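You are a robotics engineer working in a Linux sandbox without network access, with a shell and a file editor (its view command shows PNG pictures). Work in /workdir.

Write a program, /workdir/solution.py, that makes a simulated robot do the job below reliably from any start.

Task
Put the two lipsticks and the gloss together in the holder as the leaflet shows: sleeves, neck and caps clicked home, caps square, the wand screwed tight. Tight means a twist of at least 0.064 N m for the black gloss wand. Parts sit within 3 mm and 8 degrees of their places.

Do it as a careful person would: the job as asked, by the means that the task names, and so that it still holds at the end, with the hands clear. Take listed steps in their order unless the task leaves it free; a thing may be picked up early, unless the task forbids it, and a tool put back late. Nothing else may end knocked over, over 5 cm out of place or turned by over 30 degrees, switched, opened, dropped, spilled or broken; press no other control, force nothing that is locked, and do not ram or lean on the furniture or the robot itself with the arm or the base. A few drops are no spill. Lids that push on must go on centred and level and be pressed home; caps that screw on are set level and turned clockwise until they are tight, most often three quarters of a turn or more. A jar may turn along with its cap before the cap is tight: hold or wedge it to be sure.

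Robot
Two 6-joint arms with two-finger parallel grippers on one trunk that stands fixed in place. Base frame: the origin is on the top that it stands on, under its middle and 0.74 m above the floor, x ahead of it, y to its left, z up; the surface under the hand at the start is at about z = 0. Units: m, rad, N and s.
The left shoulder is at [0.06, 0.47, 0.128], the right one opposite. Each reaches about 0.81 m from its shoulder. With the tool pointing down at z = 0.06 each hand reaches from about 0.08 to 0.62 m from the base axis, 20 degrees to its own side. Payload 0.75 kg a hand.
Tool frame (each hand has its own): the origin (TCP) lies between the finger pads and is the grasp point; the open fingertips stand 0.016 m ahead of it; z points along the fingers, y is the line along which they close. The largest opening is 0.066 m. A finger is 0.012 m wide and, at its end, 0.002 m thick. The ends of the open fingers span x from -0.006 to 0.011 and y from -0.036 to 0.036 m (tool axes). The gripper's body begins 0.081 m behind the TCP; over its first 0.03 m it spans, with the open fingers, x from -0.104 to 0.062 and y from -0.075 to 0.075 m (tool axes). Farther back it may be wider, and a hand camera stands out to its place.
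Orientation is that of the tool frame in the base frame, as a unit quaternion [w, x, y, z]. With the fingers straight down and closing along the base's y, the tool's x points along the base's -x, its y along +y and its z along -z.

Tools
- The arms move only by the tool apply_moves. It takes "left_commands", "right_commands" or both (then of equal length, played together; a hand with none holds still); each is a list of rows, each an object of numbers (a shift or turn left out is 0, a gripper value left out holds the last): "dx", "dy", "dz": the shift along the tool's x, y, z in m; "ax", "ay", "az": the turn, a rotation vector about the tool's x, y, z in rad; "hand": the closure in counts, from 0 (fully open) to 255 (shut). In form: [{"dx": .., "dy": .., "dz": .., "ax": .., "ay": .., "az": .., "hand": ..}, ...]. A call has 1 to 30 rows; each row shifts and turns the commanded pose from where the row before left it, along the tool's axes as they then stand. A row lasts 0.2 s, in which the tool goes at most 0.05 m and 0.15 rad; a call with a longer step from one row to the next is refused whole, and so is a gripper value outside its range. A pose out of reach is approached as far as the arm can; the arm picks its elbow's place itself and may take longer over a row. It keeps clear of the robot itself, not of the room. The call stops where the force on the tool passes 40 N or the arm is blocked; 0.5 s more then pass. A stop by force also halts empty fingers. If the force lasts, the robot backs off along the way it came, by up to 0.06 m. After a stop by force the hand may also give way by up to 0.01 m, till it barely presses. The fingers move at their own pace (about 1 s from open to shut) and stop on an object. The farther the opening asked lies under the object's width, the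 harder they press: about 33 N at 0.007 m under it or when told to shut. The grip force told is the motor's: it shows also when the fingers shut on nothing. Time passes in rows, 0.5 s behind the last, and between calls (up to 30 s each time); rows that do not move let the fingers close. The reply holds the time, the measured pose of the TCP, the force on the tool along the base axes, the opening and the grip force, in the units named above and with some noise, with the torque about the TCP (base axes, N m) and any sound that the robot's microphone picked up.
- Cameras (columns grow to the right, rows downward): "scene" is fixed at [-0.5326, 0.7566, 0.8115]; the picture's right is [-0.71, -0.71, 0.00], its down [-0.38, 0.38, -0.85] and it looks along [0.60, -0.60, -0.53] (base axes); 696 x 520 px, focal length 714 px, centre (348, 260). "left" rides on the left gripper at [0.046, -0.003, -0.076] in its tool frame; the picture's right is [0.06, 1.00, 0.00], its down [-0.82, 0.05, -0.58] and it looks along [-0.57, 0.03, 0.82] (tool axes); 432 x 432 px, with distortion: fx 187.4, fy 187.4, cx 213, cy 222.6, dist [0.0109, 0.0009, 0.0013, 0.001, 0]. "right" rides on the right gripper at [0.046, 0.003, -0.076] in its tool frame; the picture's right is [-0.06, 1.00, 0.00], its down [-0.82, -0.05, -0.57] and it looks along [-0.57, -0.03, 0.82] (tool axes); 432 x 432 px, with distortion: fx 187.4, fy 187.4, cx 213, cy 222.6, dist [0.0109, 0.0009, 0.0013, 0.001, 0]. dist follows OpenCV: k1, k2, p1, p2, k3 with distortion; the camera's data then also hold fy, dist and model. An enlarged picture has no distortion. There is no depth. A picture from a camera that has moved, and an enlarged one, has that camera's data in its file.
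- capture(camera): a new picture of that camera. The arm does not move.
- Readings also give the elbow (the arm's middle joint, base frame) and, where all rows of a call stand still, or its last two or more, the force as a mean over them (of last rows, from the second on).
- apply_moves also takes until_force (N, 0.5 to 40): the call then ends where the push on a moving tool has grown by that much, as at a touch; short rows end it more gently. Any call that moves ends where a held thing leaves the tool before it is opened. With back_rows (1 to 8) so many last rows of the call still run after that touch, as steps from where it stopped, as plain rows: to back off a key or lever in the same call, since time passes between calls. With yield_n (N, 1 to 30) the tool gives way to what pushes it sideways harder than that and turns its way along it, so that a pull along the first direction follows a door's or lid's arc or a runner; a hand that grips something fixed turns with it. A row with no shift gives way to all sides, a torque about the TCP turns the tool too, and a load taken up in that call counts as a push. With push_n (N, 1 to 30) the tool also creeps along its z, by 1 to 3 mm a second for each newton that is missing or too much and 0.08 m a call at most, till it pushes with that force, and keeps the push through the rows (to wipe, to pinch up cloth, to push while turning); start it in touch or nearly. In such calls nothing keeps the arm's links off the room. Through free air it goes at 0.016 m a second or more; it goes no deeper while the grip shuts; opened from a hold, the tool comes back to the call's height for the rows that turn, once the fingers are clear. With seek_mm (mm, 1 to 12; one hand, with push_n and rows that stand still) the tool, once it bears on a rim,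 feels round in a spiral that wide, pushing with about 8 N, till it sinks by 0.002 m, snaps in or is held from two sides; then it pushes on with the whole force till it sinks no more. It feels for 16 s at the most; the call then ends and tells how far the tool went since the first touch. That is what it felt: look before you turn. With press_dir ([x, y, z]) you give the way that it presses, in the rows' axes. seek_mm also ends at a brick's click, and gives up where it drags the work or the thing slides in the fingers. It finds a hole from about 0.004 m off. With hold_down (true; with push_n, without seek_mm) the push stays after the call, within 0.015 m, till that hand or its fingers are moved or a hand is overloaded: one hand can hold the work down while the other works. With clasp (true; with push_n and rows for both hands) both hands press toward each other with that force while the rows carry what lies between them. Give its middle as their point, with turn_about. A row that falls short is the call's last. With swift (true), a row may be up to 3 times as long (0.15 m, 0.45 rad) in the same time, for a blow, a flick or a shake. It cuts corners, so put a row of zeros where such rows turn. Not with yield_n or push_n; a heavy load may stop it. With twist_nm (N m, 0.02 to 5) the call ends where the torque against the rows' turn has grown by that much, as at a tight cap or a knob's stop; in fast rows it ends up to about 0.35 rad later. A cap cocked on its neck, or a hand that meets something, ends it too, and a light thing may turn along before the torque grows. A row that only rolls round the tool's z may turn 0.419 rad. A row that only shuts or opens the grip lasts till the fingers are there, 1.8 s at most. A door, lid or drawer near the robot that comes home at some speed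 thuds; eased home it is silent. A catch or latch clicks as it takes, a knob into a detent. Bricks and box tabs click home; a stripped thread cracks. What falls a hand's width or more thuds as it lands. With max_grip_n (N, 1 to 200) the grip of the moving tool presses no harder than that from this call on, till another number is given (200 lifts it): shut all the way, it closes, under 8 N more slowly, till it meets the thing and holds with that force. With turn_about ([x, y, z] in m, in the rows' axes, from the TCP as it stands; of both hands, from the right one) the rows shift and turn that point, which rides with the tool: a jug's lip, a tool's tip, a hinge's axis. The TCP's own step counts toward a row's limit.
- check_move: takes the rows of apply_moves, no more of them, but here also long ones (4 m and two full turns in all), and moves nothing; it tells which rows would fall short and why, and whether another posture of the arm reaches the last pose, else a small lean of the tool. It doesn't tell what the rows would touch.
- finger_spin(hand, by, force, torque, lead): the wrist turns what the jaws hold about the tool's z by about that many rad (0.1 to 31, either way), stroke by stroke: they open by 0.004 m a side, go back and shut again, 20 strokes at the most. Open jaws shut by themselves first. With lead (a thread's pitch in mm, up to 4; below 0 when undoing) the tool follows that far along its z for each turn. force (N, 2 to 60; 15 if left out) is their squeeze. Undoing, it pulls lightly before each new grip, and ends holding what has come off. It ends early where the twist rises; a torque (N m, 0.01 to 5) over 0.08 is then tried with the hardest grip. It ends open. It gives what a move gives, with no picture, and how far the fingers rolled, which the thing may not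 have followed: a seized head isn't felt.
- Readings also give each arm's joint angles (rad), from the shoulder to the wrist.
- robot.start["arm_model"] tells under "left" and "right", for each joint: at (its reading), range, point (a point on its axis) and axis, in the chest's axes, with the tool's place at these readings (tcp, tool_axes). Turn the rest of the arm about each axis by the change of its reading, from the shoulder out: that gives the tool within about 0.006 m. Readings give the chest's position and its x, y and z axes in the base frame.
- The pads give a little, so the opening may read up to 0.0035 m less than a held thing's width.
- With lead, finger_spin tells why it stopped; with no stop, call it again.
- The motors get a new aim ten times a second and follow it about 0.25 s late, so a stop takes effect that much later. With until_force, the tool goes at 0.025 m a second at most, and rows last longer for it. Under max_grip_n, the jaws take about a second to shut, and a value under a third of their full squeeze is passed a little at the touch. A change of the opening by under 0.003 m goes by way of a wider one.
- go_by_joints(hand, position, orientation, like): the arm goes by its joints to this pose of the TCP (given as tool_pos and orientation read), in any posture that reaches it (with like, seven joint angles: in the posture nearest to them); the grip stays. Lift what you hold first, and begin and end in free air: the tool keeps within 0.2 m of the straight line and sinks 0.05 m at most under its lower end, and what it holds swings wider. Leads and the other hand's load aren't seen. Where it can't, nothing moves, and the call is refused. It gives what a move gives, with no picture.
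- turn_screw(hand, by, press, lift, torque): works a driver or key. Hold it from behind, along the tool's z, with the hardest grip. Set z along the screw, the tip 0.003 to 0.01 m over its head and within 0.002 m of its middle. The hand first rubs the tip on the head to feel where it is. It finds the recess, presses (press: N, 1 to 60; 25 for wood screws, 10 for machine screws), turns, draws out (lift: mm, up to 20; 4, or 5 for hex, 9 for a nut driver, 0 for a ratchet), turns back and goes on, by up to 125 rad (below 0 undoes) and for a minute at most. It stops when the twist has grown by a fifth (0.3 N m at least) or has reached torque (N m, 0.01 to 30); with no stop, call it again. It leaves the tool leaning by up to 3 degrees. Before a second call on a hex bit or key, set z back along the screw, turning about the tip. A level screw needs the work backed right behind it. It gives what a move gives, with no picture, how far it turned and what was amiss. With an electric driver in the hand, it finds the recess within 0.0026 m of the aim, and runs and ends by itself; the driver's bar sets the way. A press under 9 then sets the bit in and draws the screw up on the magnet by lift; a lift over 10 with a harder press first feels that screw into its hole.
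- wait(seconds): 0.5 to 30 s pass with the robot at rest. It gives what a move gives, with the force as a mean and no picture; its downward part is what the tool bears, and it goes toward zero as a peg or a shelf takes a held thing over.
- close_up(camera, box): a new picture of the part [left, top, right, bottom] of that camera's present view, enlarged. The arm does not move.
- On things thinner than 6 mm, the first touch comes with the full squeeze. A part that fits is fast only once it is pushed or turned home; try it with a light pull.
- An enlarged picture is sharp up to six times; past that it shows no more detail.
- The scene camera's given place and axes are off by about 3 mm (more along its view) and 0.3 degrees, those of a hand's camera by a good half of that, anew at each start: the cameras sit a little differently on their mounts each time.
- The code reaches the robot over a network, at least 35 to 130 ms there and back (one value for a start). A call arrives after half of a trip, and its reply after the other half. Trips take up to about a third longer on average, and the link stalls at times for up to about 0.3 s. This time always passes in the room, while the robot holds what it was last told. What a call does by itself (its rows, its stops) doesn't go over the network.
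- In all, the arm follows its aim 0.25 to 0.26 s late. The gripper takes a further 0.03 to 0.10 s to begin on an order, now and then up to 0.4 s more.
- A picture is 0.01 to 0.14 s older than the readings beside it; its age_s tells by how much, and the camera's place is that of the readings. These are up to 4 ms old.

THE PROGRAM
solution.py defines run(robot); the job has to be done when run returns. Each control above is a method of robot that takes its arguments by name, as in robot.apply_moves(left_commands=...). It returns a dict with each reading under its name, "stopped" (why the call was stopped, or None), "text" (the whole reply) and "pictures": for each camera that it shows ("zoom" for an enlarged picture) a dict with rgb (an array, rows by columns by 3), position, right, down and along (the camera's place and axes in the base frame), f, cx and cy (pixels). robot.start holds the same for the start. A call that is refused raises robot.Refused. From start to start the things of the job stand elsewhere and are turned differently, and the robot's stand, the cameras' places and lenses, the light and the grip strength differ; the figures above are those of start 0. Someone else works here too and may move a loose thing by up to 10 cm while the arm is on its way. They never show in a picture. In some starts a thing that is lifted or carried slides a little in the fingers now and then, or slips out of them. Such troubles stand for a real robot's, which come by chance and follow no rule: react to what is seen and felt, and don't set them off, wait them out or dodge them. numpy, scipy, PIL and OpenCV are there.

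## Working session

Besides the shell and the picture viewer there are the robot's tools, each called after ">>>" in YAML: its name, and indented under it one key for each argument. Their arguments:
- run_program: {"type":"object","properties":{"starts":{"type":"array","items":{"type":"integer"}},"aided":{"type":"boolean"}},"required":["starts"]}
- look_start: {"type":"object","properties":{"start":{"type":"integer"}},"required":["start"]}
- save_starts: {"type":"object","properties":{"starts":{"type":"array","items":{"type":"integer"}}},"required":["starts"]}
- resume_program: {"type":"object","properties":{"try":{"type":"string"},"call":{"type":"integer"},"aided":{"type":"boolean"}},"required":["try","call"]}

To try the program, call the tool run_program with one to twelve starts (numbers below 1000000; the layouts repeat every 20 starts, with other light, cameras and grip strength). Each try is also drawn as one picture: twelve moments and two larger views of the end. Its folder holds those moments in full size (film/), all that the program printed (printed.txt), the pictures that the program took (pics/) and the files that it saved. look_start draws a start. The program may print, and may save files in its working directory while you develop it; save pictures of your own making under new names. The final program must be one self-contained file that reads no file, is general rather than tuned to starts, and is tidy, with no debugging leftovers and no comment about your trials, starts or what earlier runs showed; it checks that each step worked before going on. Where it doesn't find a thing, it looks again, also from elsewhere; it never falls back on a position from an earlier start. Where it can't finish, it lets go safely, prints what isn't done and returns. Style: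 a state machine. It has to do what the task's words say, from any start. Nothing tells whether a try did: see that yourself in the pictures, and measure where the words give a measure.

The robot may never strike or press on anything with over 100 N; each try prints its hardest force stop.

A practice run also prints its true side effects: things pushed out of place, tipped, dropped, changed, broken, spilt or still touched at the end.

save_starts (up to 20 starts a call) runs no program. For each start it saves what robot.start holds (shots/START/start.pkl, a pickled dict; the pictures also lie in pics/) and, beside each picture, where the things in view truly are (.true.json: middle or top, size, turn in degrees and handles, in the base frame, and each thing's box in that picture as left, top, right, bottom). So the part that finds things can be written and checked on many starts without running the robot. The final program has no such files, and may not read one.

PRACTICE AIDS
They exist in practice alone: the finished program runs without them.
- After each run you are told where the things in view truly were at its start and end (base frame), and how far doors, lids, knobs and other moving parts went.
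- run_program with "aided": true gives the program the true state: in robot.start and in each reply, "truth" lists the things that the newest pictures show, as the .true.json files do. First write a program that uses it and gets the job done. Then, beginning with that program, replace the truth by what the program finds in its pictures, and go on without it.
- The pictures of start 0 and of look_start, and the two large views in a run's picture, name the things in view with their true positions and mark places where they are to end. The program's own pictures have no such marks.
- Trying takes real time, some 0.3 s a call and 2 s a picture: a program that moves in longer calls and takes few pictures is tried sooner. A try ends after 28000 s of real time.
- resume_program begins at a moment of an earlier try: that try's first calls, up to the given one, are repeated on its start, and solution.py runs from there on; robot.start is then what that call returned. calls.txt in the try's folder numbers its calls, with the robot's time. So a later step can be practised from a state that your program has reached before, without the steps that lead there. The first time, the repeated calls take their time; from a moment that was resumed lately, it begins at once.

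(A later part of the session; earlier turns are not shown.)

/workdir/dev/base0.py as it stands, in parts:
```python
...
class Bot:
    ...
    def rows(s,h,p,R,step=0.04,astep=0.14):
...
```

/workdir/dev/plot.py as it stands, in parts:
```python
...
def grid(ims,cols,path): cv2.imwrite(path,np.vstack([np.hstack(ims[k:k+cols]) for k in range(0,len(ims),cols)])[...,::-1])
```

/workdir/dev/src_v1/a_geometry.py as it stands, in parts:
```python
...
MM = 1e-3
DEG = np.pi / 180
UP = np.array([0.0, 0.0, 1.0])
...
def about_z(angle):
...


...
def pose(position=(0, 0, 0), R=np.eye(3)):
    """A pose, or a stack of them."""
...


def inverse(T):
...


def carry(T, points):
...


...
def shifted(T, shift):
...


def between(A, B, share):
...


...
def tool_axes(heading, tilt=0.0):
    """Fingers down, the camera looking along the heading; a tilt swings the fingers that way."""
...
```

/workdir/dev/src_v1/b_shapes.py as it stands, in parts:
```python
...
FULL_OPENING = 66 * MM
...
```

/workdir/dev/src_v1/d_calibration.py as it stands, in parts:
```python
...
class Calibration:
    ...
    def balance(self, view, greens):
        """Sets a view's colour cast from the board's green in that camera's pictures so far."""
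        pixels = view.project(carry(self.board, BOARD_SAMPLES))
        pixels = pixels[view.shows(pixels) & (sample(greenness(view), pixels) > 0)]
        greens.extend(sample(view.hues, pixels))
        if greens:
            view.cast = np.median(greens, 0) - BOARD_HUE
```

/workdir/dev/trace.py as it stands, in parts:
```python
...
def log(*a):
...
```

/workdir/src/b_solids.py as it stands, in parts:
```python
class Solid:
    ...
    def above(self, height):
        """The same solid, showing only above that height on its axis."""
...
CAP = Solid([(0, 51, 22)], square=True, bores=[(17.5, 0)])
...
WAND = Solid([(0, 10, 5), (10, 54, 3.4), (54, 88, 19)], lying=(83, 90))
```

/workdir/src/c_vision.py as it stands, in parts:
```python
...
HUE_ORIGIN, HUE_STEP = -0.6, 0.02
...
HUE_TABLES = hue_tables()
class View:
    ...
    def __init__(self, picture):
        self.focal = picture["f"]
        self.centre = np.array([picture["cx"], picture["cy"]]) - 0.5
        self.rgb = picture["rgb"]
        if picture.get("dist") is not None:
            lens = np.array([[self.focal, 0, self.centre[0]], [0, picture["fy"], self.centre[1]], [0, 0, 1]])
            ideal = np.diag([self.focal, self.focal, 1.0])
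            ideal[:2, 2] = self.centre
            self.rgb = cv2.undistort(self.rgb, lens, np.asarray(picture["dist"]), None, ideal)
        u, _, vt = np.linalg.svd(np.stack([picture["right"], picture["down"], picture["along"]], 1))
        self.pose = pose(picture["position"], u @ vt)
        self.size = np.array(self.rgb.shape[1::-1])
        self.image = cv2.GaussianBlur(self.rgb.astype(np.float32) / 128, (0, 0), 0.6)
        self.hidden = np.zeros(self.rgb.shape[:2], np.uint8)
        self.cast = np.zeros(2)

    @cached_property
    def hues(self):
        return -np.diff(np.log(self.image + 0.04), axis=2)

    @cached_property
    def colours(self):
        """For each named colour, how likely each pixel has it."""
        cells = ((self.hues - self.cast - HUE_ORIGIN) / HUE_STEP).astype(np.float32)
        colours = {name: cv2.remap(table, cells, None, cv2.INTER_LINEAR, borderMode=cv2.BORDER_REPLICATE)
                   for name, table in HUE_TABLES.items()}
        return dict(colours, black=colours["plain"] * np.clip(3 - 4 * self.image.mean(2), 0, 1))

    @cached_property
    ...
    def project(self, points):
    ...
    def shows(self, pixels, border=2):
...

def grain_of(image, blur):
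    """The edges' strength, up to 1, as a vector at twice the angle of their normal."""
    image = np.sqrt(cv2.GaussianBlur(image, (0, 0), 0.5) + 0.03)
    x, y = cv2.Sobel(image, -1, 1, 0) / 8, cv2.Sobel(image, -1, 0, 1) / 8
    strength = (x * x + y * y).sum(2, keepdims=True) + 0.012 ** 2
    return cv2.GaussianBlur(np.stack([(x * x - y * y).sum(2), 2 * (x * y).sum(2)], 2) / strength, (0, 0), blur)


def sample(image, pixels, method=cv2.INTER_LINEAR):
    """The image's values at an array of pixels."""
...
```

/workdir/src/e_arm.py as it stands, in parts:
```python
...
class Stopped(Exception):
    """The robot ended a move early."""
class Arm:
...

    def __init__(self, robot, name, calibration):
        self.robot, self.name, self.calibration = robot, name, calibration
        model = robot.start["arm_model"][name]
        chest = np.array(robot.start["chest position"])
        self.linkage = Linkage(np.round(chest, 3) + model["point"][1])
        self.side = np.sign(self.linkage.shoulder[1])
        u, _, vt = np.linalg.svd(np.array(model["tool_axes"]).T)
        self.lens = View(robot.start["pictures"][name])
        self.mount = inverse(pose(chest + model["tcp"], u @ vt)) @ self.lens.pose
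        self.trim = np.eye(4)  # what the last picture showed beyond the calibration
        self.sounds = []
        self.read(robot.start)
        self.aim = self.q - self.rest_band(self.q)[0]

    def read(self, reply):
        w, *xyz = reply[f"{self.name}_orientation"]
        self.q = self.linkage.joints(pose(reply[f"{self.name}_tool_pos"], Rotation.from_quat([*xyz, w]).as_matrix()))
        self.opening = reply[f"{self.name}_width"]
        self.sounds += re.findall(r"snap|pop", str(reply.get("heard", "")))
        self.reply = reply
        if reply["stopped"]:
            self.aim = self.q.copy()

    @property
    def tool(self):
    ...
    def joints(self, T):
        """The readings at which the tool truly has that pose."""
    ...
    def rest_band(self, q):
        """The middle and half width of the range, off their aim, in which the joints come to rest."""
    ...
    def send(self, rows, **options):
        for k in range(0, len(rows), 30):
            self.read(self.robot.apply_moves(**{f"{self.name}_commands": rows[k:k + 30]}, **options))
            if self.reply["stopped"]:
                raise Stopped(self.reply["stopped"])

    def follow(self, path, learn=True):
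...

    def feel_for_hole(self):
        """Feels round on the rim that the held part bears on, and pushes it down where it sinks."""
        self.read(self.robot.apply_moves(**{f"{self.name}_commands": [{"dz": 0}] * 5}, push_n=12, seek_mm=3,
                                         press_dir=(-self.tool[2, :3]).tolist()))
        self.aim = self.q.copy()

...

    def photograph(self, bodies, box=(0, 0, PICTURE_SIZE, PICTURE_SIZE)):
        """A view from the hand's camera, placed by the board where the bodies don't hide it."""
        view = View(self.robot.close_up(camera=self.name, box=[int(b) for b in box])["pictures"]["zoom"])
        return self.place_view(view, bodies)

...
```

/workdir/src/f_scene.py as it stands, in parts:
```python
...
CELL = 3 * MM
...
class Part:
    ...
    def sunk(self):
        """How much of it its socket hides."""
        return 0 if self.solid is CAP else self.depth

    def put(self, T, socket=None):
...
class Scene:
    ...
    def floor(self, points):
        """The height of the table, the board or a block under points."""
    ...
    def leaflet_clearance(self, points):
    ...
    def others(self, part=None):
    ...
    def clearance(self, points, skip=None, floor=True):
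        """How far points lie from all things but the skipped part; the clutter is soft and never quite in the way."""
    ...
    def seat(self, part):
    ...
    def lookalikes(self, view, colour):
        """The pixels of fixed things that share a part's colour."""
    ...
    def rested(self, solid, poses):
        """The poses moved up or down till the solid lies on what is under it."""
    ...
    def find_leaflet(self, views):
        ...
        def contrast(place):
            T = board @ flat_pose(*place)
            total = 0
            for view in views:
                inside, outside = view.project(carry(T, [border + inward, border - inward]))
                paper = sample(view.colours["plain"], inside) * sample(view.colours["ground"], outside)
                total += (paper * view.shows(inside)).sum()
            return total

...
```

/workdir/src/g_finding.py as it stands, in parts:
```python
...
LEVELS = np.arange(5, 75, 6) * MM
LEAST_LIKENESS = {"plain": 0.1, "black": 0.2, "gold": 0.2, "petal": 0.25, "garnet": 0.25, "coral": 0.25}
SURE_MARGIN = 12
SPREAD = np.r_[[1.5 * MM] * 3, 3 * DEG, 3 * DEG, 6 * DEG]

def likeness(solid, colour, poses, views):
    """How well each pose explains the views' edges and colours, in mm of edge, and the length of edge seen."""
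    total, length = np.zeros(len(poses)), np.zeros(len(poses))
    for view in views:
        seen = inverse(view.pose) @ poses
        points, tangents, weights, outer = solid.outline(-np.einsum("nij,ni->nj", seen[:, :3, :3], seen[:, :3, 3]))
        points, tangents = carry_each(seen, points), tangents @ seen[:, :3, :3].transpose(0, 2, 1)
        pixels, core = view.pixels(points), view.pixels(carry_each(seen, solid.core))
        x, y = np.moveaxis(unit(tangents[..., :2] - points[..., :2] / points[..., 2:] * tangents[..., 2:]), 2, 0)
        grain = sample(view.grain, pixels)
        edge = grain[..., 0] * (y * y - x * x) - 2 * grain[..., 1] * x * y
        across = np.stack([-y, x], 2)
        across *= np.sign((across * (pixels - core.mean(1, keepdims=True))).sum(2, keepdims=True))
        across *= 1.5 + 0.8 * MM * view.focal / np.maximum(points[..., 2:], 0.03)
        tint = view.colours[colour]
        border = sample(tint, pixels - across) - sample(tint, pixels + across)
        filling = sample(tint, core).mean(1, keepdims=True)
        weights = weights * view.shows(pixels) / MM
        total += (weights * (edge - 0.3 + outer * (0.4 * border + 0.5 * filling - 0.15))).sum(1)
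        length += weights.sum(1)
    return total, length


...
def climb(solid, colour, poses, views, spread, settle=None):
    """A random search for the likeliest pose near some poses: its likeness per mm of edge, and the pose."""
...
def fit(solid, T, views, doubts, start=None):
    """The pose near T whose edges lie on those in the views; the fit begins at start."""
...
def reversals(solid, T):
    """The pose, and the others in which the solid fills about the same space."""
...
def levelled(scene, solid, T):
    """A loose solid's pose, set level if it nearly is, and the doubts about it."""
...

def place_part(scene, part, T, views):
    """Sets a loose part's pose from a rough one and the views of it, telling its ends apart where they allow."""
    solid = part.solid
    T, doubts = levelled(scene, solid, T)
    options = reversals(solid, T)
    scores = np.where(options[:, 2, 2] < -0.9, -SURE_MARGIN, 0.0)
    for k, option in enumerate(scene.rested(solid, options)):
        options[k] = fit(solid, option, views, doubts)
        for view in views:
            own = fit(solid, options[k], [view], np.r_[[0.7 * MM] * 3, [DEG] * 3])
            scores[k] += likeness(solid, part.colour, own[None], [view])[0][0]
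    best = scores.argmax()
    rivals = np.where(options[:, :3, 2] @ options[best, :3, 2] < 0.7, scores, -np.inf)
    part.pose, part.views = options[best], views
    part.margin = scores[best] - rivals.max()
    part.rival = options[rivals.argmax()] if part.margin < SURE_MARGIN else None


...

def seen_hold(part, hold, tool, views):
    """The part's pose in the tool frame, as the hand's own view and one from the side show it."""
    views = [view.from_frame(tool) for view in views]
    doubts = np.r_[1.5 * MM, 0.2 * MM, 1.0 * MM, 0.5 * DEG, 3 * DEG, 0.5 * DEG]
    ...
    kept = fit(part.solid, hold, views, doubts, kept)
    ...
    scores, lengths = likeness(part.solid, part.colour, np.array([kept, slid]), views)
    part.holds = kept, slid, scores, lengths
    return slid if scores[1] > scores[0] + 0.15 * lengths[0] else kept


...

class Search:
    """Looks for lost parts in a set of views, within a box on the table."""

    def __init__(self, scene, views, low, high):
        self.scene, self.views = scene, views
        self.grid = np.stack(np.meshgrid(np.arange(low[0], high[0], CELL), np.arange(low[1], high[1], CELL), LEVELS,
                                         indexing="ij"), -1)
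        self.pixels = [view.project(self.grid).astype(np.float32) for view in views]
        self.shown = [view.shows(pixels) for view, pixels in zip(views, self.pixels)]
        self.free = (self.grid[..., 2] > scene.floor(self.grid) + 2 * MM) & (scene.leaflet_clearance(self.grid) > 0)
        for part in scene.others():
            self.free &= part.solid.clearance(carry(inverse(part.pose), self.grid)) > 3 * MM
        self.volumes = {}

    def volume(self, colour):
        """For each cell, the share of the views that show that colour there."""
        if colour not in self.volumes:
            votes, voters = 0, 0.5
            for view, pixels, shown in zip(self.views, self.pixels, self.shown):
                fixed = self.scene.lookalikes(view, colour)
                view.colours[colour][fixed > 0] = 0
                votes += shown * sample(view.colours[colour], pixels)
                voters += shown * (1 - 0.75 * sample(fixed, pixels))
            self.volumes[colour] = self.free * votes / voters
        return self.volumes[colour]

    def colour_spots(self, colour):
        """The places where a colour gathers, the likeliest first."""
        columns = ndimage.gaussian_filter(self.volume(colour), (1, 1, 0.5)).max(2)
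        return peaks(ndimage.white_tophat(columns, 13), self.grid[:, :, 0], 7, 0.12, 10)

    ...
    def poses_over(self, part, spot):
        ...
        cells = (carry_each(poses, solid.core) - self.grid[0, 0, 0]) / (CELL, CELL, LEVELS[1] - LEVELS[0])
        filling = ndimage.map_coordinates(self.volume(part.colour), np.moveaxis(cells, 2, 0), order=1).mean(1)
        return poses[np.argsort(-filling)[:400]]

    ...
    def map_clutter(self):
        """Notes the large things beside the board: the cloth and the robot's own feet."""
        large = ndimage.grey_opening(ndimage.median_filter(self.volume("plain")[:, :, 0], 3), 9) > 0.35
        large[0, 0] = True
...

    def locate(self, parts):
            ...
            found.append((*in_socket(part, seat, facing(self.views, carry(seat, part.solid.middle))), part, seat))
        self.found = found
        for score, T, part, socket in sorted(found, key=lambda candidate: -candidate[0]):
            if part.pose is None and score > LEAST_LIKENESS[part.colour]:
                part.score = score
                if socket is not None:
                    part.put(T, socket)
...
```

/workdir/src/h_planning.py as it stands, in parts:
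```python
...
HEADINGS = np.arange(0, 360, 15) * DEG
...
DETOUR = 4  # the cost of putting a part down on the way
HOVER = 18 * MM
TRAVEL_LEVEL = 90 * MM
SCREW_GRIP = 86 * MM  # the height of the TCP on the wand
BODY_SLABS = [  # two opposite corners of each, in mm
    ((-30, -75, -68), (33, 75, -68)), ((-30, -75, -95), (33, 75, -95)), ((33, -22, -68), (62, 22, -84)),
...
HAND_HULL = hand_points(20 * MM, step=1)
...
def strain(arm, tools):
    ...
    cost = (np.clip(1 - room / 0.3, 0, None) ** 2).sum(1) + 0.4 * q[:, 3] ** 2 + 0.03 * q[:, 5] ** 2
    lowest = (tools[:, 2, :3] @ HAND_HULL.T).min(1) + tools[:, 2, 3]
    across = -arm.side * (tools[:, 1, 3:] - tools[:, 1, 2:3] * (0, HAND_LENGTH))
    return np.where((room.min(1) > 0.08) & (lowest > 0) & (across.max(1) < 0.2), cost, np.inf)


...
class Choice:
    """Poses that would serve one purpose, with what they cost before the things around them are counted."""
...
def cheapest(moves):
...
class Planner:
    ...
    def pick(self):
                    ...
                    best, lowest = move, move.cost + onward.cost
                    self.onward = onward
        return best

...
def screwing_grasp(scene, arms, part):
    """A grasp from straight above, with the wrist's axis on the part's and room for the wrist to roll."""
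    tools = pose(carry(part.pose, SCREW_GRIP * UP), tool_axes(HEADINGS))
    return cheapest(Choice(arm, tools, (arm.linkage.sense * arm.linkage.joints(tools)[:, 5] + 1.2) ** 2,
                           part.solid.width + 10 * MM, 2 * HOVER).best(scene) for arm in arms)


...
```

```bash
cd /workdir && rm -rf dev/src_v2 && cp -r src dev/src_v2 && python3 - <<'E'
import re
def sub(path, old, new, count=1):
    s=open(path).read(); assert old in s, (path, old); open(path,'w').write(s.replace(old,new) if count==0 else s.replace(old,new,count))
# ---- vision: colours on demand
p='src/c_vision.py'
sub(p,'''        self.cast = np.zeros(2)

    @cached_property
    def hues(self):
        return -np.diff(np.log(self.image + 0.04), axis=2)

    @cached_property
    def colours(self):
        """For each named colour, how likely each pixel has it."""
        cells = ((self.hues - self.cast - HUE_ORIGIN) / HUE_STEP).astype(np.float32)
        colours = {name: cv2.remap(table, cells, None, cv2.INTER_LINEAR, borderMode=cv2.BORDER_REPLICATE)
                   for name, table in HUE_TABLES.items()}
        return dict(colours, black=colours["plain"] * np.clip(3 - 4 * self.image.mean(2), 0, 1))
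''','''        self.cast = np.zeros(2)
        self.tints = {}

    def tint(self, colour):
        """How likely each pixel has a named colour."""
        if colour == "black" and colour not in self.tints:
            self.tints[colour] = self.tint("plain") * np.clip(3 - 4 * self.image.mean(2), 0, 1)
        if colour not in self.tints:
            self.tints[colour] = sample(HUE_TABLES[colour], (hues_of(self.image) - self.cast - HUE_ORIGIN) / HUE_STEP)
        return self.tints[colour]
''')
sub(p,'''def grain_of(image, blur):''','''def hues_of(image):
    return -np.diff(np.log(image + 0.04), axis=-1)


def grain_of(image, blur):''')
sub('src/d_calibration.py','greens.extend(sample(view.hues, pixels))','greens.extend(hues_of(sample(view.image, pixels)))')
p='src/f_scene.py'
sub(p,'view.colours["plain"]','view.tint("plain")'); sub(p,'view.colours["ground"]','view.tint("ground")')
sub(p,'''        return 0 if self.solid is CAP else self.depth''','''        return {CAP: 0, WAND: WAND.sections[-1, 0]}.get(self.solid, self.depth)''')
# ---- finding
p='src/g_finding.py'
sub(p,'SURE_MARGIN = 12\n','''SURE_MARGIN, FAIR_MARGIN = 30, 15  # by how much one way round must explain the views better than another
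LEEWAY = 8 * MM  # how far from its last place a part is looked for
''')
sub(p,'tint = view.colours[colour]','tint = view.tint(colour)')
s=open(p).read()
a=s.index('def place_part('); b=s.index('def seen_hold(')
s=s[:a]+'''def ways_round(scene, part, T, views):
    """A loose part's reversals, each fitted to the views, and how well each explains them."""
    T, doubts = levelled(scene, part.solid, T)
    options = np.array([fit(part.solid, option, views, doubts) for option in scene.rested(part.solid, reversals(part.solid, T))])
    scores = np.zeros(len(options))
    for view in views:
        own = np.array([fit(part.solid, option, [view], np.r_[[0.7 * MM] * 3, [DEG] * 3]) for option in options])
        scores += likeness(part.solid, part.colour, own, [view])[0]
    return options, scores


def place_part(scene, part, T, views):
    """Sets a loose part's pose from a rough one and the views of it, telling its ends apart where they allow."""
    options, scores = ways_round(scene, part, T, views)
    scores -= FAIR_MARGIN * (options[:, 2, 2] < -0.9)
    best = scores.argmax()
    rivals = np.where(options[:, :3, 2] @ options[best, :3, 2] < 0.7, scores, -np.inf)
    part.pose, part.views = options[best], views
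    part.rival = options[rivals.argmax()] if scores[best] - rivals.max() < SURE_MARGIN else None


def reversed_in(scene, part, view):
    """Whether a view plainly shows a loose part another way round; if so, its pose is set right."""
    options, scores = ways_round(scene, part, part.pose, [view])
    other = options[:, :3, 2] @ part.pose[:3, 2] < 0.7
    plain = scores[other].max() > scores[~other].max() + FAIR_MARGIN
    if plain:
        part.put(options[scores.argmax()])
    return plain


def in_socket(part, socket, views):
    """The likeness and the pose of a part that stands in a socket or on its mouth."""
    solid, spins = part.solid.above(part.sunk - MM), HEADINGS[::2] if part.solid.slant else [0]
    poses = np.array([socket @ pose(z * UP, about_z(spin)) for z in np.arange(-4 * MM, part.depth + MM, MM) for spin in spins])
    score, T = climb(solid, part.colour, poses, views, SPREAD * (0.4, 0.4, 0.4, 0.1, 0.1, 0.5))
    rise = T[2, 3] - socket[2, 3]
    upright = pose(socket[:3, 3] + rise * (rise > 6 * MM) * UP, about_z(np.arctan2(T[1, 0], T[0, 0])))
    return score, fit(solid, upright, views, np.r_[0.8 * MM, 0.8 * MM, 1.5 * MM, DEG, DEG, 5 * DEG], T)


def refind(scene, part, views):
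    """Corrects a part's pose by fresh views; false if they do not show it about there."""
    if part.socket is None:
        shifts = np.linspace(-0.75, 0.75, 7) * LEEWAY
        poses = np.array([shifted(part.pose, (x, y, 0)) for x in shifts for y in shifts])
        score, T = climb(part.solid, part.colour, poses, views, SPREAD, scene.rested)
        level, doubts = levelled(scene, part.solid, pose(T[:3, 3], between(part.pose, T, 0.5)[:3, :3]))
        T = fit(part.solid, level, views, doubts, T)
    else:
        score, T = in_socket(part, part.socket, views)
    shift = np.linalg.norm((carry(T, part.solid.middle) - part.middle)[:2])
    part.pose = T
    return score > LEAST_LIKENESS[part.colour] and shift < LEEWAY


'''+s[b:]
s=s.replace('''    part.holds = kept, slid, scores, lengths\n''','')
a=s.index('class Search:'); b=s.index('    def colour_spots(')
s=s[:a]+'''class Search:
    """Looks for lost parts in a set of views, within a box on the table."""

    def __init__(self, scene, views, low, high, colours):
        self.scene, self.views = scene, views
        self.grid = np.stack(np.meshgrid(np.arange(low[0], high[0], CELL), np.arange(low[1], high[1], CELL), LEVELS,
                                         indexing="ij"), -1)
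        free = (self.grid[..., 2] > scene.floor(self.grid) + 2 * MM) & (scene.leaflet_clearance(self.grid) > 0)
        for part in scene.others():
            free &= part.solid.clearance(carry(inverse(part.pose), self.grid)) > 3 * MM
        self.volumes = {colour: free * volume for colour, volume in self.vote(sorted({"plain", *colours}))}

    def vote(self, colours):
        """Each colour with the share of the views that show it in each cell."""
        votes, voters = np.zeros((2, len(colours), *self.grid.shape[:3]), np.float32)
        for view in self.views:
            pixels = view.project(self.grid)
            shown = view.shows(pixels)
            for k, colour in enumerate(colours):
                fixed = self.scene.lookalikes(view, colour)
                view.tint(colour)[fixed > 0] = 0
                votes[k][shown] += sample(view.tint(colour), pixels[shown])
                voters[k][shown] += 1 - 0.75 * sample(fixed, pixels[shown])
        return zip(colours, votes / (voters + 0.5))

'''+s[b:]
s=s.replace('self.volume(colour)','self.volumes[colour]').replace('self.volume(part.colour)','self.volumes[part.colour]').replace('self.volume("plain")','self.volumes["plain"]')
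s=s.replace('        self.found = found\n','').replace('                part.score = score\n','')
open(p,'w').write(s)
# ---- planning
p='src/h_planning.py'
sub(p,'                    self.onward = onward\n','')
sub(p,'''    lowest = (tools[:, 2, :3] @ HAND_HULL.T).min(1) + tools[:, 2, 3]
''','''    cost += sum(DETOUR * np.exp(-((q - failed) ** 2).sum(1) / 0.3) for failed in arm.failures)
    lowest = (tools[:, 2, :3] @ HAND_HULL.T).min(1) + tools[:, 2, 3]
''')
sub(p,'''SCREW_GRIP = 86 * MM  # the height of the TCP on the wand
''','''SCREW_GRIP = np.array([0, 0, 90]) * MM  # where the TCP is on the wand
''')
sub(p,'''    """A grasp from straight above, with the wrist's axis on the part's and room for the wrist to roll."""
    tools = pose(carry(part.pose, SCREW_GRIP * UP), tool_axes(HEADINGS))
    return cheapest(Choice(arm, tools, (arm.linkage.sense * arm.linkage.joints(tools)[:, 5] + 1.2) ** 2,
                           part.solid.width + 10 * MM, 2 * HOVER).best(scene) for arm in arms)
''','''    """A grasp from straight above, with the wrist's axis on the seat's and room for the wrist to roll."""
    tools = pose(carry(scene.seat(part), SCREW_GRIP), tool_axes(HEADINGS))
    return cheapest(Choice(arm, tools, (arm.linkage.sense * arm.linkage.joints(tools)[:, 5] + 0.6) ** 2,
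                           part.solid.width + 8 * MM, 2 * HOVER).best(scene) for arm in arms)
''')
# ---- arm
p='src/e_arm.py'
sub(p,'''    def __init__(self, robot, name, calibration):
        self.robot, self.name, self.calibration = robot, name, calibration
''','''    def __init__(self, robot, name, calibration, sounds):
        self.robot, self.name, self.calibration, self.sounds = robot, name, calibration, sounds
''')
sub(p,'''        self.sounds = []
        self.read(robot.start)
        self.aim = self.q - self.rest_band(self.q)[0]
''','''        self.failures = []  # joint angles at which a move went wrong
        self.read(robot.start)
        self.anchor()
''')
sub(p,'''        self.reply = reply
        if reply["stopped"]:
            self.aim = self.q.copy()
''','''
    def anchor(self):
        """Takes note that the robot now holds the arm where it is."""
        self.aim = self.q - self.rest_band(self.q)[0]
''')
sub(p,'''            self.read(self.robot.apply_moves(**{f"{self.name}_commands": rows[k:k + 30]}, **options))
            if self.reply["stopped"]:
                raise Stopped(self.reply["stopped"])
''','''            reply = self.robot.apply_moves(**{f"{self.name}_commands": rows[k:k + 30]}, **options)
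            self.read(reply)
            if reply["stopped"] or "out of reach" in reply["text"]:
                self.anchor()
                raise Stopped(reply["stopped"] or "a pose is out of reach")
''')
s=open(p).read()
a=s.index('    def feel_for_hole('); b=s.index('    def photograph(')
s=s[:a]+'''    def feel_for_hole(self, way):
        """Feels round on the rim that the held part bears on, and pushes it that way where it passes."""
        self.read(self.robot.apply_moves(**{f"{self.name}_commands": [{"dz": 0}] * 5}, push_n=12, seek_mm=3,
                                         press_dir=(way @ self.tool[:3, :3]).tolist()))
        self.anchor()

    def roll(self, step, count, **options):
        """Turns the wrist alone, clockwise; false if a twist that is given as an option ends that."""
        self.aim = self.aim + self.linkage.sense * step * count * np.eye(6)[5]
        try:
            self.send([{"az": step}] * count, **options)
        except Stopped as stop:
            if "torque grew" not in str(stop):
                raise
            return False
        return True

    def set_opening(self, opening, force=200):
        self.send([{"hand": int(round(255 * np.clip(1 - opening / FULL_OPENING, 0, 1)))}], max_grip_n=force)

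'''+s[b:]
open(p,'w').write(s)
E
grep -n "reply\b" src/z_job.py
```

```text
(no output)
```

```bash
cd /workdir && ls -la . src dev | head -120 && wc -l src/*.py && cat mk.sh
```

```text
.:
total 188
drwxr-xr-x 10 agent agent   4096 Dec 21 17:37 .
drwxr-xr-x 22 root  root    4096 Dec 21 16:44 ..
drwxr-xr-x  2 agent agent   4096 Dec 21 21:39 __pycache__
drwxr-xr-x  2 agent agent   4096 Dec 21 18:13 data
drwxr-xr-x  4 agent agent   4096 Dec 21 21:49 dev
-rwxr-xr-x  1 agent agent    157 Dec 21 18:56 mk.sh
drwxr-xr-x  2 agent agent   4096 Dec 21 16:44 pics
drwxr-xr-x 68 agent agent   4096 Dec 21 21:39 runs
drwxr-xr-x 22 agent agent   4096 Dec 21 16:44 shots
-rw-r--r--  1 agent agent 114840 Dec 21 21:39 solution.py
drwxr-xr-x  2 agent agent   4096 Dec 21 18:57 src
drwxr-xr-x  3 agent agent   4096 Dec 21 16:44 start0
-rw-r--r--  1 agent agent  25888 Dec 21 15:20 truth_all.txt

dev:
total 344
drwxr-xr-x  4 agent agent  4096 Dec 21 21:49 .
drwxr-xr-x 10 agent agent  4096 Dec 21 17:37 ..
-rw-r--r--  1 agent agent   551 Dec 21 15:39 an1.py
-rw-r--r--  1 agent agent  2135 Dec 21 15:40 an2.py
-rw-r--r--  1 agent agent  1278 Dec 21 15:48 an3.py
-rw-r--r--  1 agent agent  2122 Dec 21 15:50 an4.py
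-rw-r--r--  1 agent agent  2279 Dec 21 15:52 an5.py
-rw-r--r--  1 agent agent  3423 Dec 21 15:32 base0.py
-rw-r--r--  1 agent agent 52965 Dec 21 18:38 base17.py
-rw-r--r--  1 agent agent  9051 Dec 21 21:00 blob.py
-rw-r--r--  1 agent agent  2513 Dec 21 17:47 data.py
-rw-r--r--  1 agent agent   693 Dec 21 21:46 dumps.py
-rw-r--r--  1 agent agent   116 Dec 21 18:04 env.sh
-rw-r--r--  1 agent agent   852 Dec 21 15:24 ex1.py
-rw-r--r--  1 agent agent  3490 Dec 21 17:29 ex10.py
-rw-r--r--  1 agent agent  2115 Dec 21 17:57 ex11.py
-rw-r--r--  1 agent agent   964 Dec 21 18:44 ex12.py
-rw-r--r--  1 agent agent  1950 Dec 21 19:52 ex13.py
-rw-r--r--  1 agent agent   705 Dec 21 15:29 ex2.py
-rw-r--r--  1 agent agent  1829 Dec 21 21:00 ex20.py
-rw-r--r--  1 agent agent  1877 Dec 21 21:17 ex21.py
-rw-r--r--  1 agent agent  2105 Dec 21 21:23 ex22.py
-rw-r--r--  1 agent agent  2159 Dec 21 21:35 ex23.py
-rw-r--r--  1 agent agent  2372 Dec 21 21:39 ex24.py
-rw-r--r--  1 agent agent  1300 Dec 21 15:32 ex3.py
-rw-r--r--  1 agent agent  1351 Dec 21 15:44 ex4.py
-rw-r--r--  1 agent agent  1020 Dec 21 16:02 ex5.py
-rw-r--r--  1 agent agent  2020 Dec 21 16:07 ex6.py
-rw-r--r--  1 agent agent   788 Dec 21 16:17 ex7.py
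-rw-r--r--  1 agent agent   870 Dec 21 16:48 ex8.py
-rw-r--r--  1 agent agent  1660 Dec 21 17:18 ex9.py
-rw-r--r--  1 agent agent   605 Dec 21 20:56 ins.py
-rw-r--r--  1 agent agent  1651 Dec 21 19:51 j1.py
-rw-r--r--  1 agent agent   712 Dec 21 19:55 j2.py
-rw-r--r--  1 agent agent   483 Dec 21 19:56 j3.py
-rw-r--r--  1 agent agent   737 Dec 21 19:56 j4.py
-rw-r--r--  1 agent agent  1687 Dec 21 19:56 j5.py
-rw-r--r--  1 agent agent  1084 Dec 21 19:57 j6.py
-rw-r--r--  1 agent agent   631 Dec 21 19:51 lib.py
-rw-r--r--  1 agent agent  1035 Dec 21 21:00 mkthaw.py
-rw-r--r--  1 agent agent   979 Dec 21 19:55 plot.py
-rw-r--r--  1 agent agent   415 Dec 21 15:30 rect.py
-rw-r--r--  1 agent agent   545 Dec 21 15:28 sheet.py
drwxr-xr-x  2 agent agent  4096 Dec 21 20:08 src_v1
drwxr-xr-x  2 agent agent  4096 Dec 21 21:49 src_v2
-rw-r--r--  1 agent agent  1006 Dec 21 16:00 t1.py
-rw-r--r--  1 agent agent   371 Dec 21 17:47 t10.py
-rw-r--r--  1 agent agent   845 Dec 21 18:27 t11.py
-rw-r--r--  1 agent agent  1105 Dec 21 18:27 t12.py
-rw-r--r--  1 agent agent   645 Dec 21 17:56 t13.py
-rw-r--r--  1 agent agent   984 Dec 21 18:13 t14.py
-rw-r--r--  1 agent agent   596 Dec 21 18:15 t15.py
-rw-r--r--  1 agent agent   683 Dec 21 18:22 t16.py
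-rw-r--r--  1 agent agent   632 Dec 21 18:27 t17.py
-rw-r--r--  1 agent agent  1857 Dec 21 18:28 t18.py
-rw-r--r--  1 agent agent  2213 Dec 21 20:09 t19.py
-rw-r--r--  1 agent agent   532 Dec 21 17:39 t2.py
-rw-r--r--  1 agent agent  1532 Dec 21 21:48 t20.py
-rw-r--r--  1 agent agent   431 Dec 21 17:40 t3.py
-rw-r--r--  1 agent agent  2878 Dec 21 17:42 t4.py
-rw-r--r--  1 agent agent   862 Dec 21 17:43 t5.py
-rw-r--r--  1 agent agent  1820 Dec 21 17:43 t6.py
-rw-r--r--  1 agent agent  1251 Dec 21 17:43 t7.py
-rw-r--r--  1 agent agent   586 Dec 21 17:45 t8.py
-rw-r--r--  1 agent agent  2199 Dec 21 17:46 t9.py
-rw-r--r--  1 agent agent  1302 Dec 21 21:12 thaw.py
-rw-r--r--  1 agent agent  7625 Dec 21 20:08 trace.py
-rw-r--r--  1 agent agent  7254 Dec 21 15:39 vis0.py
-rw-r--r--  1 agent agent  6466 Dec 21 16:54 xbase.py

src:
total 120
drwxr-xr-x  2 agent agent  4096 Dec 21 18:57 .
drwxr-xr-x 10 agent agent  4096 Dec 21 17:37 ..
-rw-r--r--  1 agent agent  5860 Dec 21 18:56 a_geometry.py
-rw-r--r--  1 agent agent  4324 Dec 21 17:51 b_shapes.py
-rw-r--r--  1 agent agent  7627 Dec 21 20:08 b_solids.py
-rw-r--r--  1 agent agent 10875 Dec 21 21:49 c_vision.py
-rw-r--r--  1 agent agent  4414 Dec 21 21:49 d_calibration.py
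-rw-r--r--  1 agent agent  8577 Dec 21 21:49 e_arm.py
-rw-r--r--  1 agent agent  7963 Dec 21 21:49 f_scene.py
-rw-r--r--  1 agent agent 14941 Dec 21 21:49 g_finding.py
-rw-r--r--  1 agent agent 15398 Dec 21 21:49 h_planning.py
-rw-r--r--  1 agent agent 15585 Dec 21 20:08 z_job.py
  166 src/a_geometry.py
   93 src/b_shapes.py
  136 src/b_solids.py
  227 src/c_vision.py
   98 src/d_calibration.py
  174 src/e_arm.py
  166 src/f_scene.py
  271 src/g_finding.py
  288 src/h_planning.py
  341 src/z_job.py
 1960 total
#!/bin/bash
# mk.sh [dev files]: builds solution.py
cd /workdir
cat src/[a-z]_*.py "$@" > solution.py
python3 -m py_compile solution.py && wc -l solution.py
```

```bash
cd /workdir && cat src/z_job.py
```

```text
# ---------------------------------------------------------------------------- the job

SURVEY = (  # the camera's x and y from the board's middle, and its heading, for the left hand
    (-0.14, 0.17, 0), (0.0, 0.17, 0), (-0.05, 0.18, -90), (-0.05, 0.37, -90), (-0.30, 0.19, 0))
WIDER_SURVEY = ((-0.12, 0.35, 0), (0.05, 0.35, 0), (-0.05, 0.25, 90), (-0.17, 0.22, -130))
SURVEY_HEIGHT = 0.3
SURVEY_BOXES = ((0, 0, 228, 228), (204, 0, 432, 228))
LOOKOUT = np.array([0.13, 0.44, 0.19])  # where the left hand waits and watches, from the board's middle
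PATIENCE = 14  # how often a state may come up for one part
PLAY = 2.5 * MM  # how far above its seat a part may seem to be
SNUG = 4.5 * MM  # within this of its seat, what holds a part up is its catch
BEARING = 5.5 * MM  # a hand that stays so far above its aim bears on something
THREAD_TURN, THREAD_TRAVEL, THREAD_PITCH = 12.3, 4 * MM, 2
TIGHT = 0.08  # N m


class Job:
    """The state machine. Each state is a method that returns the next one."""

    def __init__(self, robot):
        self.robot = robot
        self.calibration = Calibration()
        self.arms = [Arm(robot, name, self.calibration) for name in ("right", "left")]
        self.scene = Scene(self.calibration, leaflet_parts())
        self.todo = list(self.scene.parts)
        self.arm = self.arms[0]  # the arm at work
        self.move = None  # where its hand closes or opens next
        self.hold = None  # the part's pose in the tool frame while it is held
        self.origin = None  # where the held part was taken from
        self.misses = 0  # how often it has not gone in since
        self.clicked = False
        self.turned = 0.0
        self.visits = Counter()

    @property
    def part(self):
        return self.todo[0]

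    def run(self):
        state = self.orient
        while state:
            self.visits[state] += 1
            if self.visits[state] > PATIENCE:
                state = self.finish
            try:
                state = state()
            except (Stopped, self.robot.Refused) as trouble:
                print(f"Interrupted: {trouble}")
                state = None if state == self.finish else self.recover
        print(f"Not done: {', '.join(part.name for part in self.todo)}." if self.todo else "The set is together.")

    # ------------------------------------------------------------------------ states

    def orient(self):
        """Finds the board in the first pictures."""
        views = [arm.lens for arm in self.arms]
        for arm in self.arms:
            arm.lens.hide_fingers(arm.mount, arm.opening, 3 * MM)
        self.calibration.place_board(find_board([*views, View(self.robot.start["pictures"]["scene"])]))
        for arm in self.arms:
            arm.place_view(arm.lens)
        self.scene.leaflet = self.calibration.board @ flat_pose(BOARD_SLAB[1][0] + 15 * MM, 0, 0)
        self.use(self.arms[1])
        return self.survey

    def survey(self):
        """Photographs the table from above and finds all parts that are not yet home."""
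        wide = self.visits[self.survey] > 1 and self.part.pose is None and self.visits[self.survey] % 2 == 0
        whole, enlarged = [], []
        for arm in sorted(self.arms, key=lambda arm: arm is not self.arm):
            self.use(arm, FULL_OPENING)
            for x, y, heading in SURVEY + WIDER_SURVEY * wide:
                R = tool_axes(arm.side * heading * DEG, 10 * DEG)
                eye = carry(self.calibration.board, (x, arm.side * y, SURVEY_HEIGHT))
                self.travel(pose(eye - R @ arm.mount[:3, 3], R))
                whole.append(arm.photograph(self.bodies()))
                enlarged += [arm.photograph(self.bodies(), box) for box in SURVEY_BOXES]
        board = self.calibration.board
        for view in whole + enlarged:
            view.pose = board @ inverse(view.board) @ view.pose
        self.scene.find_leaflet(whole + enlarged)
        for part in self.todo:
            part.put(None)
        wand, stand = self.todo[-1], board @ WAND_STAND
        score, T = in_socket(wand, stand, facing(enlarged, stand[:3, 3] + wand.solid.length * UP))
        wand.score = score
        if score > LEAST_LIKENESS[wand.colour]:
            wand.put(T, stand)
        low, high = ((-0.12, -0.52), (0.68, 0.52)) if wide else board[:2, 3] + ((-0.32, -0.42), (0.24, 0.42))
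        search = Search(self.scene, enlarged, low, high)
        search.map_clutter()
        search.locate([part for part in self.todo if part.pose is None])
        return self.choose

    def choose(self):
        """Plans the next grasp, once it is known where the next part is and which way round."""
        if not self.todo:
            return self.finish
        if self.part.pose is None:
            return self.survey
        if self.part.rival is not None and self.visits[self.inspect] < 4:
            return self.inspect
        self.move = Planner(self.scene, self.arms, self.part).pick()
        return self.approach if self.move.arm else self.survey

    def inspect(self):
        """Looks at one end of the part from near."""
        part = self.part
        end = (part.pose, part.rival)[self.visits[self.inspect] % 2][:3, 2] * (1, 1, 0)
        side = unit(end + 0.2 * unit((0, np.sign(part.middle[1]), 0) - part.middle * (1, 0, 0)))
        move = viewpoint(self.scene, self.arms, part, unit(side + 0.7 * UP))
        if move.arm:
            self.use(move.arm)
            self.travel(move.tool)
            view = self.look(part.hull)
            if not refind(self.scene, part, [view]):
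                return self.survey
            place_part(self.scene, part, part.pose, [view, *part.views])
        return self.choose

    def approach(self):
        """Brings the open hand over the part and aims it by a fresh look."""
        part, move = self.part, self.move
        self.use(move.arm, move.opening)
        self.travel(move.hover)
        before = part.pose
        if not refind(self.scene, part, [self.look(part.hull)]):
            return self.survey
        move.tool = spun_like(part.solid, part.pose, before) @ inverse(before) @ move.tool
        return self.grasp

    def grasp(self):
        """Closes on the part, checks the width between the pads and lifts."""
        arm, part, move = self.arm, self.part, self.move
        if not self.reach_down(move):
            return self.withdraw
        hold = squared(part.solid, inverse(arm.tool) @ part.pose)
        arm.set_opening(0)
        if not self.grips(hold):
            return self.withdraw
        seated = part.socket is not None and distance(part.socket, self.scene.seat(part)) < PLAY
        rise = (self.scene.floor(part.hull) - part.hull[:, 2]).max() + HOVER
        self.hold, self.origin, self.misses = hold, part.pose, 0
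        part.put(None)
        if seated:
            return self.insert
        arm.move(backed_off(arm.tool, rise))
        return self.bring

    def bring(self):
        """Takes the part over its seat or over a free spot, and looks at how it lies in the hand."""
        arm, part = self.arm, self.part
        reluctance = 3 * DETOUR * (self.misses > 1 and part.solid is not WAND)
        move, seating = Planner(self.scene, self.arms, part).place(arm, self.hold, reluctance)
        if not move.arm:
            move = Move(0, arm, self.origin @ inverse(self.hold), self.move.opening, HOVER)
        self.move, planned = move, self.hold
        self.travel(move.hover)
        points = np.vstack([carry(arm.tool @ planned, part.solid.hull), carry(move.tool @ planned, part.depth * UP)])
        views = [self.look(points), self.watch(points)]
        self.hold = seen_hold(part, planned, arm.tool, views)
        if not self.grips(self.hold):
            return self.recover
        if distance(self.hold, planned) > 6 * MM or angle_between(self.hold[:3, 2], planned[:3, 2]) > 6 * DEG:
            return self.bring
        move.tool = move.tool @ planned @ inverse(self.hold)
        return self.insert if seating else self.set_down

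    def set_down(self):
        """Stands or lays the part on the free spot, to take it anew from there."""
        self.lower(self.move.tool, 0)
        self.part.put(self.scene.rested(self.part.solid, (self.move.tool @ self.hold)[None])[0])
        self.release()
        return self.choose if refind(self.scene, self.part, [self.look(self.part.hull)]) else self.survey

    def insert(self):
        """Lowers the part into its seat and presses it home till it clicks."""
        arm, part = self.arm, self.part
        seat = spun_like(part.solid, self.scene.seat(part), arm.tool @ self.hold)
        self.move.tool, self.move.rise = seat @ inverse(self.hold), part.depth + HOVER * 2 / 3
        arm.sounds.clear()
        self.lower(self.move.tool, part.depth)
        if self.height_over(self.move.tool) > SNUG and "snap" not in arm.sounds:
            arm.feel_for_hole()
        if self.height_over(self.move.tool) > SNUG and "snap" not in arm.sounds:
            self.misses += 1
            arm.rest()
            arm.move(self.move.hover)
            return self.bring
        for _ in range(6):
            if part.solid in CLICKING and "snap" not in arm.sounds:
                arm.press((arm.tool @ self.hold)[:3, 3], 4)
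        self.clicked = arm.sounds[-1:] == ["snap"]
        part.put(seat, seat)
        self.release()
        return self.check

    def check(self):
        """Looks whether the part stands in its seat."""
        part = self.part
        seen = refind(self.scene, part, [self.look(part.hull), self.watch(part.hull)])
        if self.clicked:
            part.put(part.socket, part.socket)
        elif not seen:
            return self.survey
        elif part.solid in CLICKING or part.pose[2, 3] > part.socket[2, 3] + PLAY:
            return self.choose
        return self.screw if part.solid is WAND else self.advance

    def screw(self):
        """Turns the wand clockwise till its twist has risen to the mark three times running."""
        part = self.part
        self.move = move = screwing_grasp(self.scene, self.arms, part)
        self.use(move.arm, move.opening)
        tight = 0
        for _ in range(12):
            self.travel(move.hover)
            if not refind(self.scene, part, [self.look(part.hull), self.watch(part.hull)]):
                return self.survey
            if tight == 3:
                break
            move.tool[:3, 3] = carry(part.pose, SCREW_GRIP * UP)
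            if self.reach_down(move):
                angle, stopped = self.arm.spin(4.0, TIGHT, THREAD_PITCH)
                self.turned, tight = self.turned + angle, tight + 1 if stopped else 0
                self.arm.set_opening(move.opening)
            self.arm.move(backed_off(self.arm.tool, move.rise))
        return self.advance

    def advance(self):
        """Goes on to the next part."""
        self.todo.pop(0)
        self.visits.clear()
        self.clicked = False
        return self.choose

    def withdraw(self):
        """Backs off from a grasp that went wrong."""
        self.arm.rest()
        self.arm.set_opening(self.move.opening)
        self.arm.move(self.move.hover)
        return self.survey if self.visits[self.withdraw] % 3 == 0 else self.choose

    def recover(self):
        """Gets clear after a stop, with the part if it is still in the hand."""
        arm = self.arm
        arm.read(self.robot.wait(seconds=1))
        arm.aim = arm.q.copy()
        if self.hold is not None and not self.grips(self.hold):
            self.hold = None
            arm.set_opening(self.move.opening)
        arm.move(backed_off(arm.tool, 2 * HOVER))
        return self.survey if self.hold is None else self.bring

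    def finish(self):
        """Puts back what the hand holds and takes the hands away."""
        if self.hold is not None:
            self.move = Move(0, self.arm, self.origin @ inverse(self.hold), self.move.opening, 4 * HOVER)
            self.travel(self.move.hover)
            self.lower(self.move.tool, 0)
            self.release()
        self.park()

    # ------------------------------------------------------------------------ steps that the states share

    def bodies(self):
        held = [] if self.hold is None else [carry(self.arm.tool @ self.hold, self.part.solid.hull)]
        return held + [part.hull for part in self.scene.others()]

    def look(self, points):
        """An enlarged view of some points from the hand at work, once a whole view has placed that hand."""
        self.arm.photograph(self.bodies())
        return self.arm.zoom_at(points, self.bodies(), 60)

    def watch(self, points):
        """An enlarged view of some points from the hand that waits, less what stands before them."""
        watcher, hand = self.arms[self.arm is self.arms[0]], hand_bodies(self.arm)
        view = watcher.zoom_at(points, self.bodies() + hand)
        eye = view.pose[:2, 3]
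        reach = np.linalg.norm(points[:, :2] - eye, axis=1).min()
        nearer = [part.hull for part in self.scene.others(self.part) if np.linalg.norm(part.middle[:2] - eye) < reach - 10 * MM]
        view.hide(hand + nearer, 2)
        return view

    def travel(self, goal):
        load = () if self.hold is None else carry(self.hold, self.part.solid.hull)
        self.arm.follow(route(self.scene, self.arm, goal, load))

    def park(self):
        """Takes the hand at work aside, to where its camera sees the holder."""
        place = carry(self.calibration.board, LOOKOUT * (1, self.arm.side, 1))
        x, y, _ = self.calibration.holder[:3, 3] - place
        self.travel(pose(place, tool_axes(np.arctan2(y, x), 10 * DEG)))
        self.arm.photograph(self.bodies())

    def use(self, arm, opening=None):
        """Makes an arm the one at work, after the other has made way."""
        if arm is not self.arm:
            self.park()
            self.arm = arm
        if opening is not None and abs(opening - arm.opening) > MM:
            arm.set_opening(opening)

    def reach_down(self, move):
        """Goes from above to a pose with the fingers open; false if something is in the way."""
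        self.arm.settle(move.hover, 1.2 * MM, tries=2)
        self.arm.move(move.tool, step=8 * MM)
        if self.arm.miss(move.tool, PAD) < BEARING:
            self.arm.settle(move.tool, MM, PAD)
        return self.arm.miss(move.tool, PAD) < 3 * MM

    def grips(self, hold):
        return -3.5 * MM < self.arm.opening - held_width(self.part.solid, hold) < MM

    def height_over(self, goal):
        return (self.arm.tool @ self.hold - goal @ self.hold)[2, 3]

    def lower(self, goal, depth):
        """Lowers the held part toward a pose of the hand, and a little beyond, till it bears on something."""
        arm, first = self.arm, min(depth + 4 * MM, self.height_over(goal) + 7 * MM)
        arm.move(shifted(goal, first * UP), step=8 * MM)
        arm.settle(shifted(goal, first * UP), 0.8 * MM, self.hold[:3, 3])
        for level in np.linspace(first, -4 * MM, int(first / (5 * MM)) + 3)[1:]:
            arm.follow([arm.joints(shifted(goal, level * UP))], learn=False)
            if self.height_over(goal) - level > BEARING or "snap" in arm.sounds:
                break

    def release(self):
        arm = self.arm
        arm.rest()
        arm.set_opening(self.move.opening)
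        rise = carry(arm.tool @ self.hold, self.part.solid.hull)[:, 2].max() + HOVER - carry(arm.tool, FINGER_TIP)[2]
        self.hold = None
        arm.sounds.clear()
        arm.move(backed_off(arm.tool, rise))


def run(robot):
    Job(robot).run()
```

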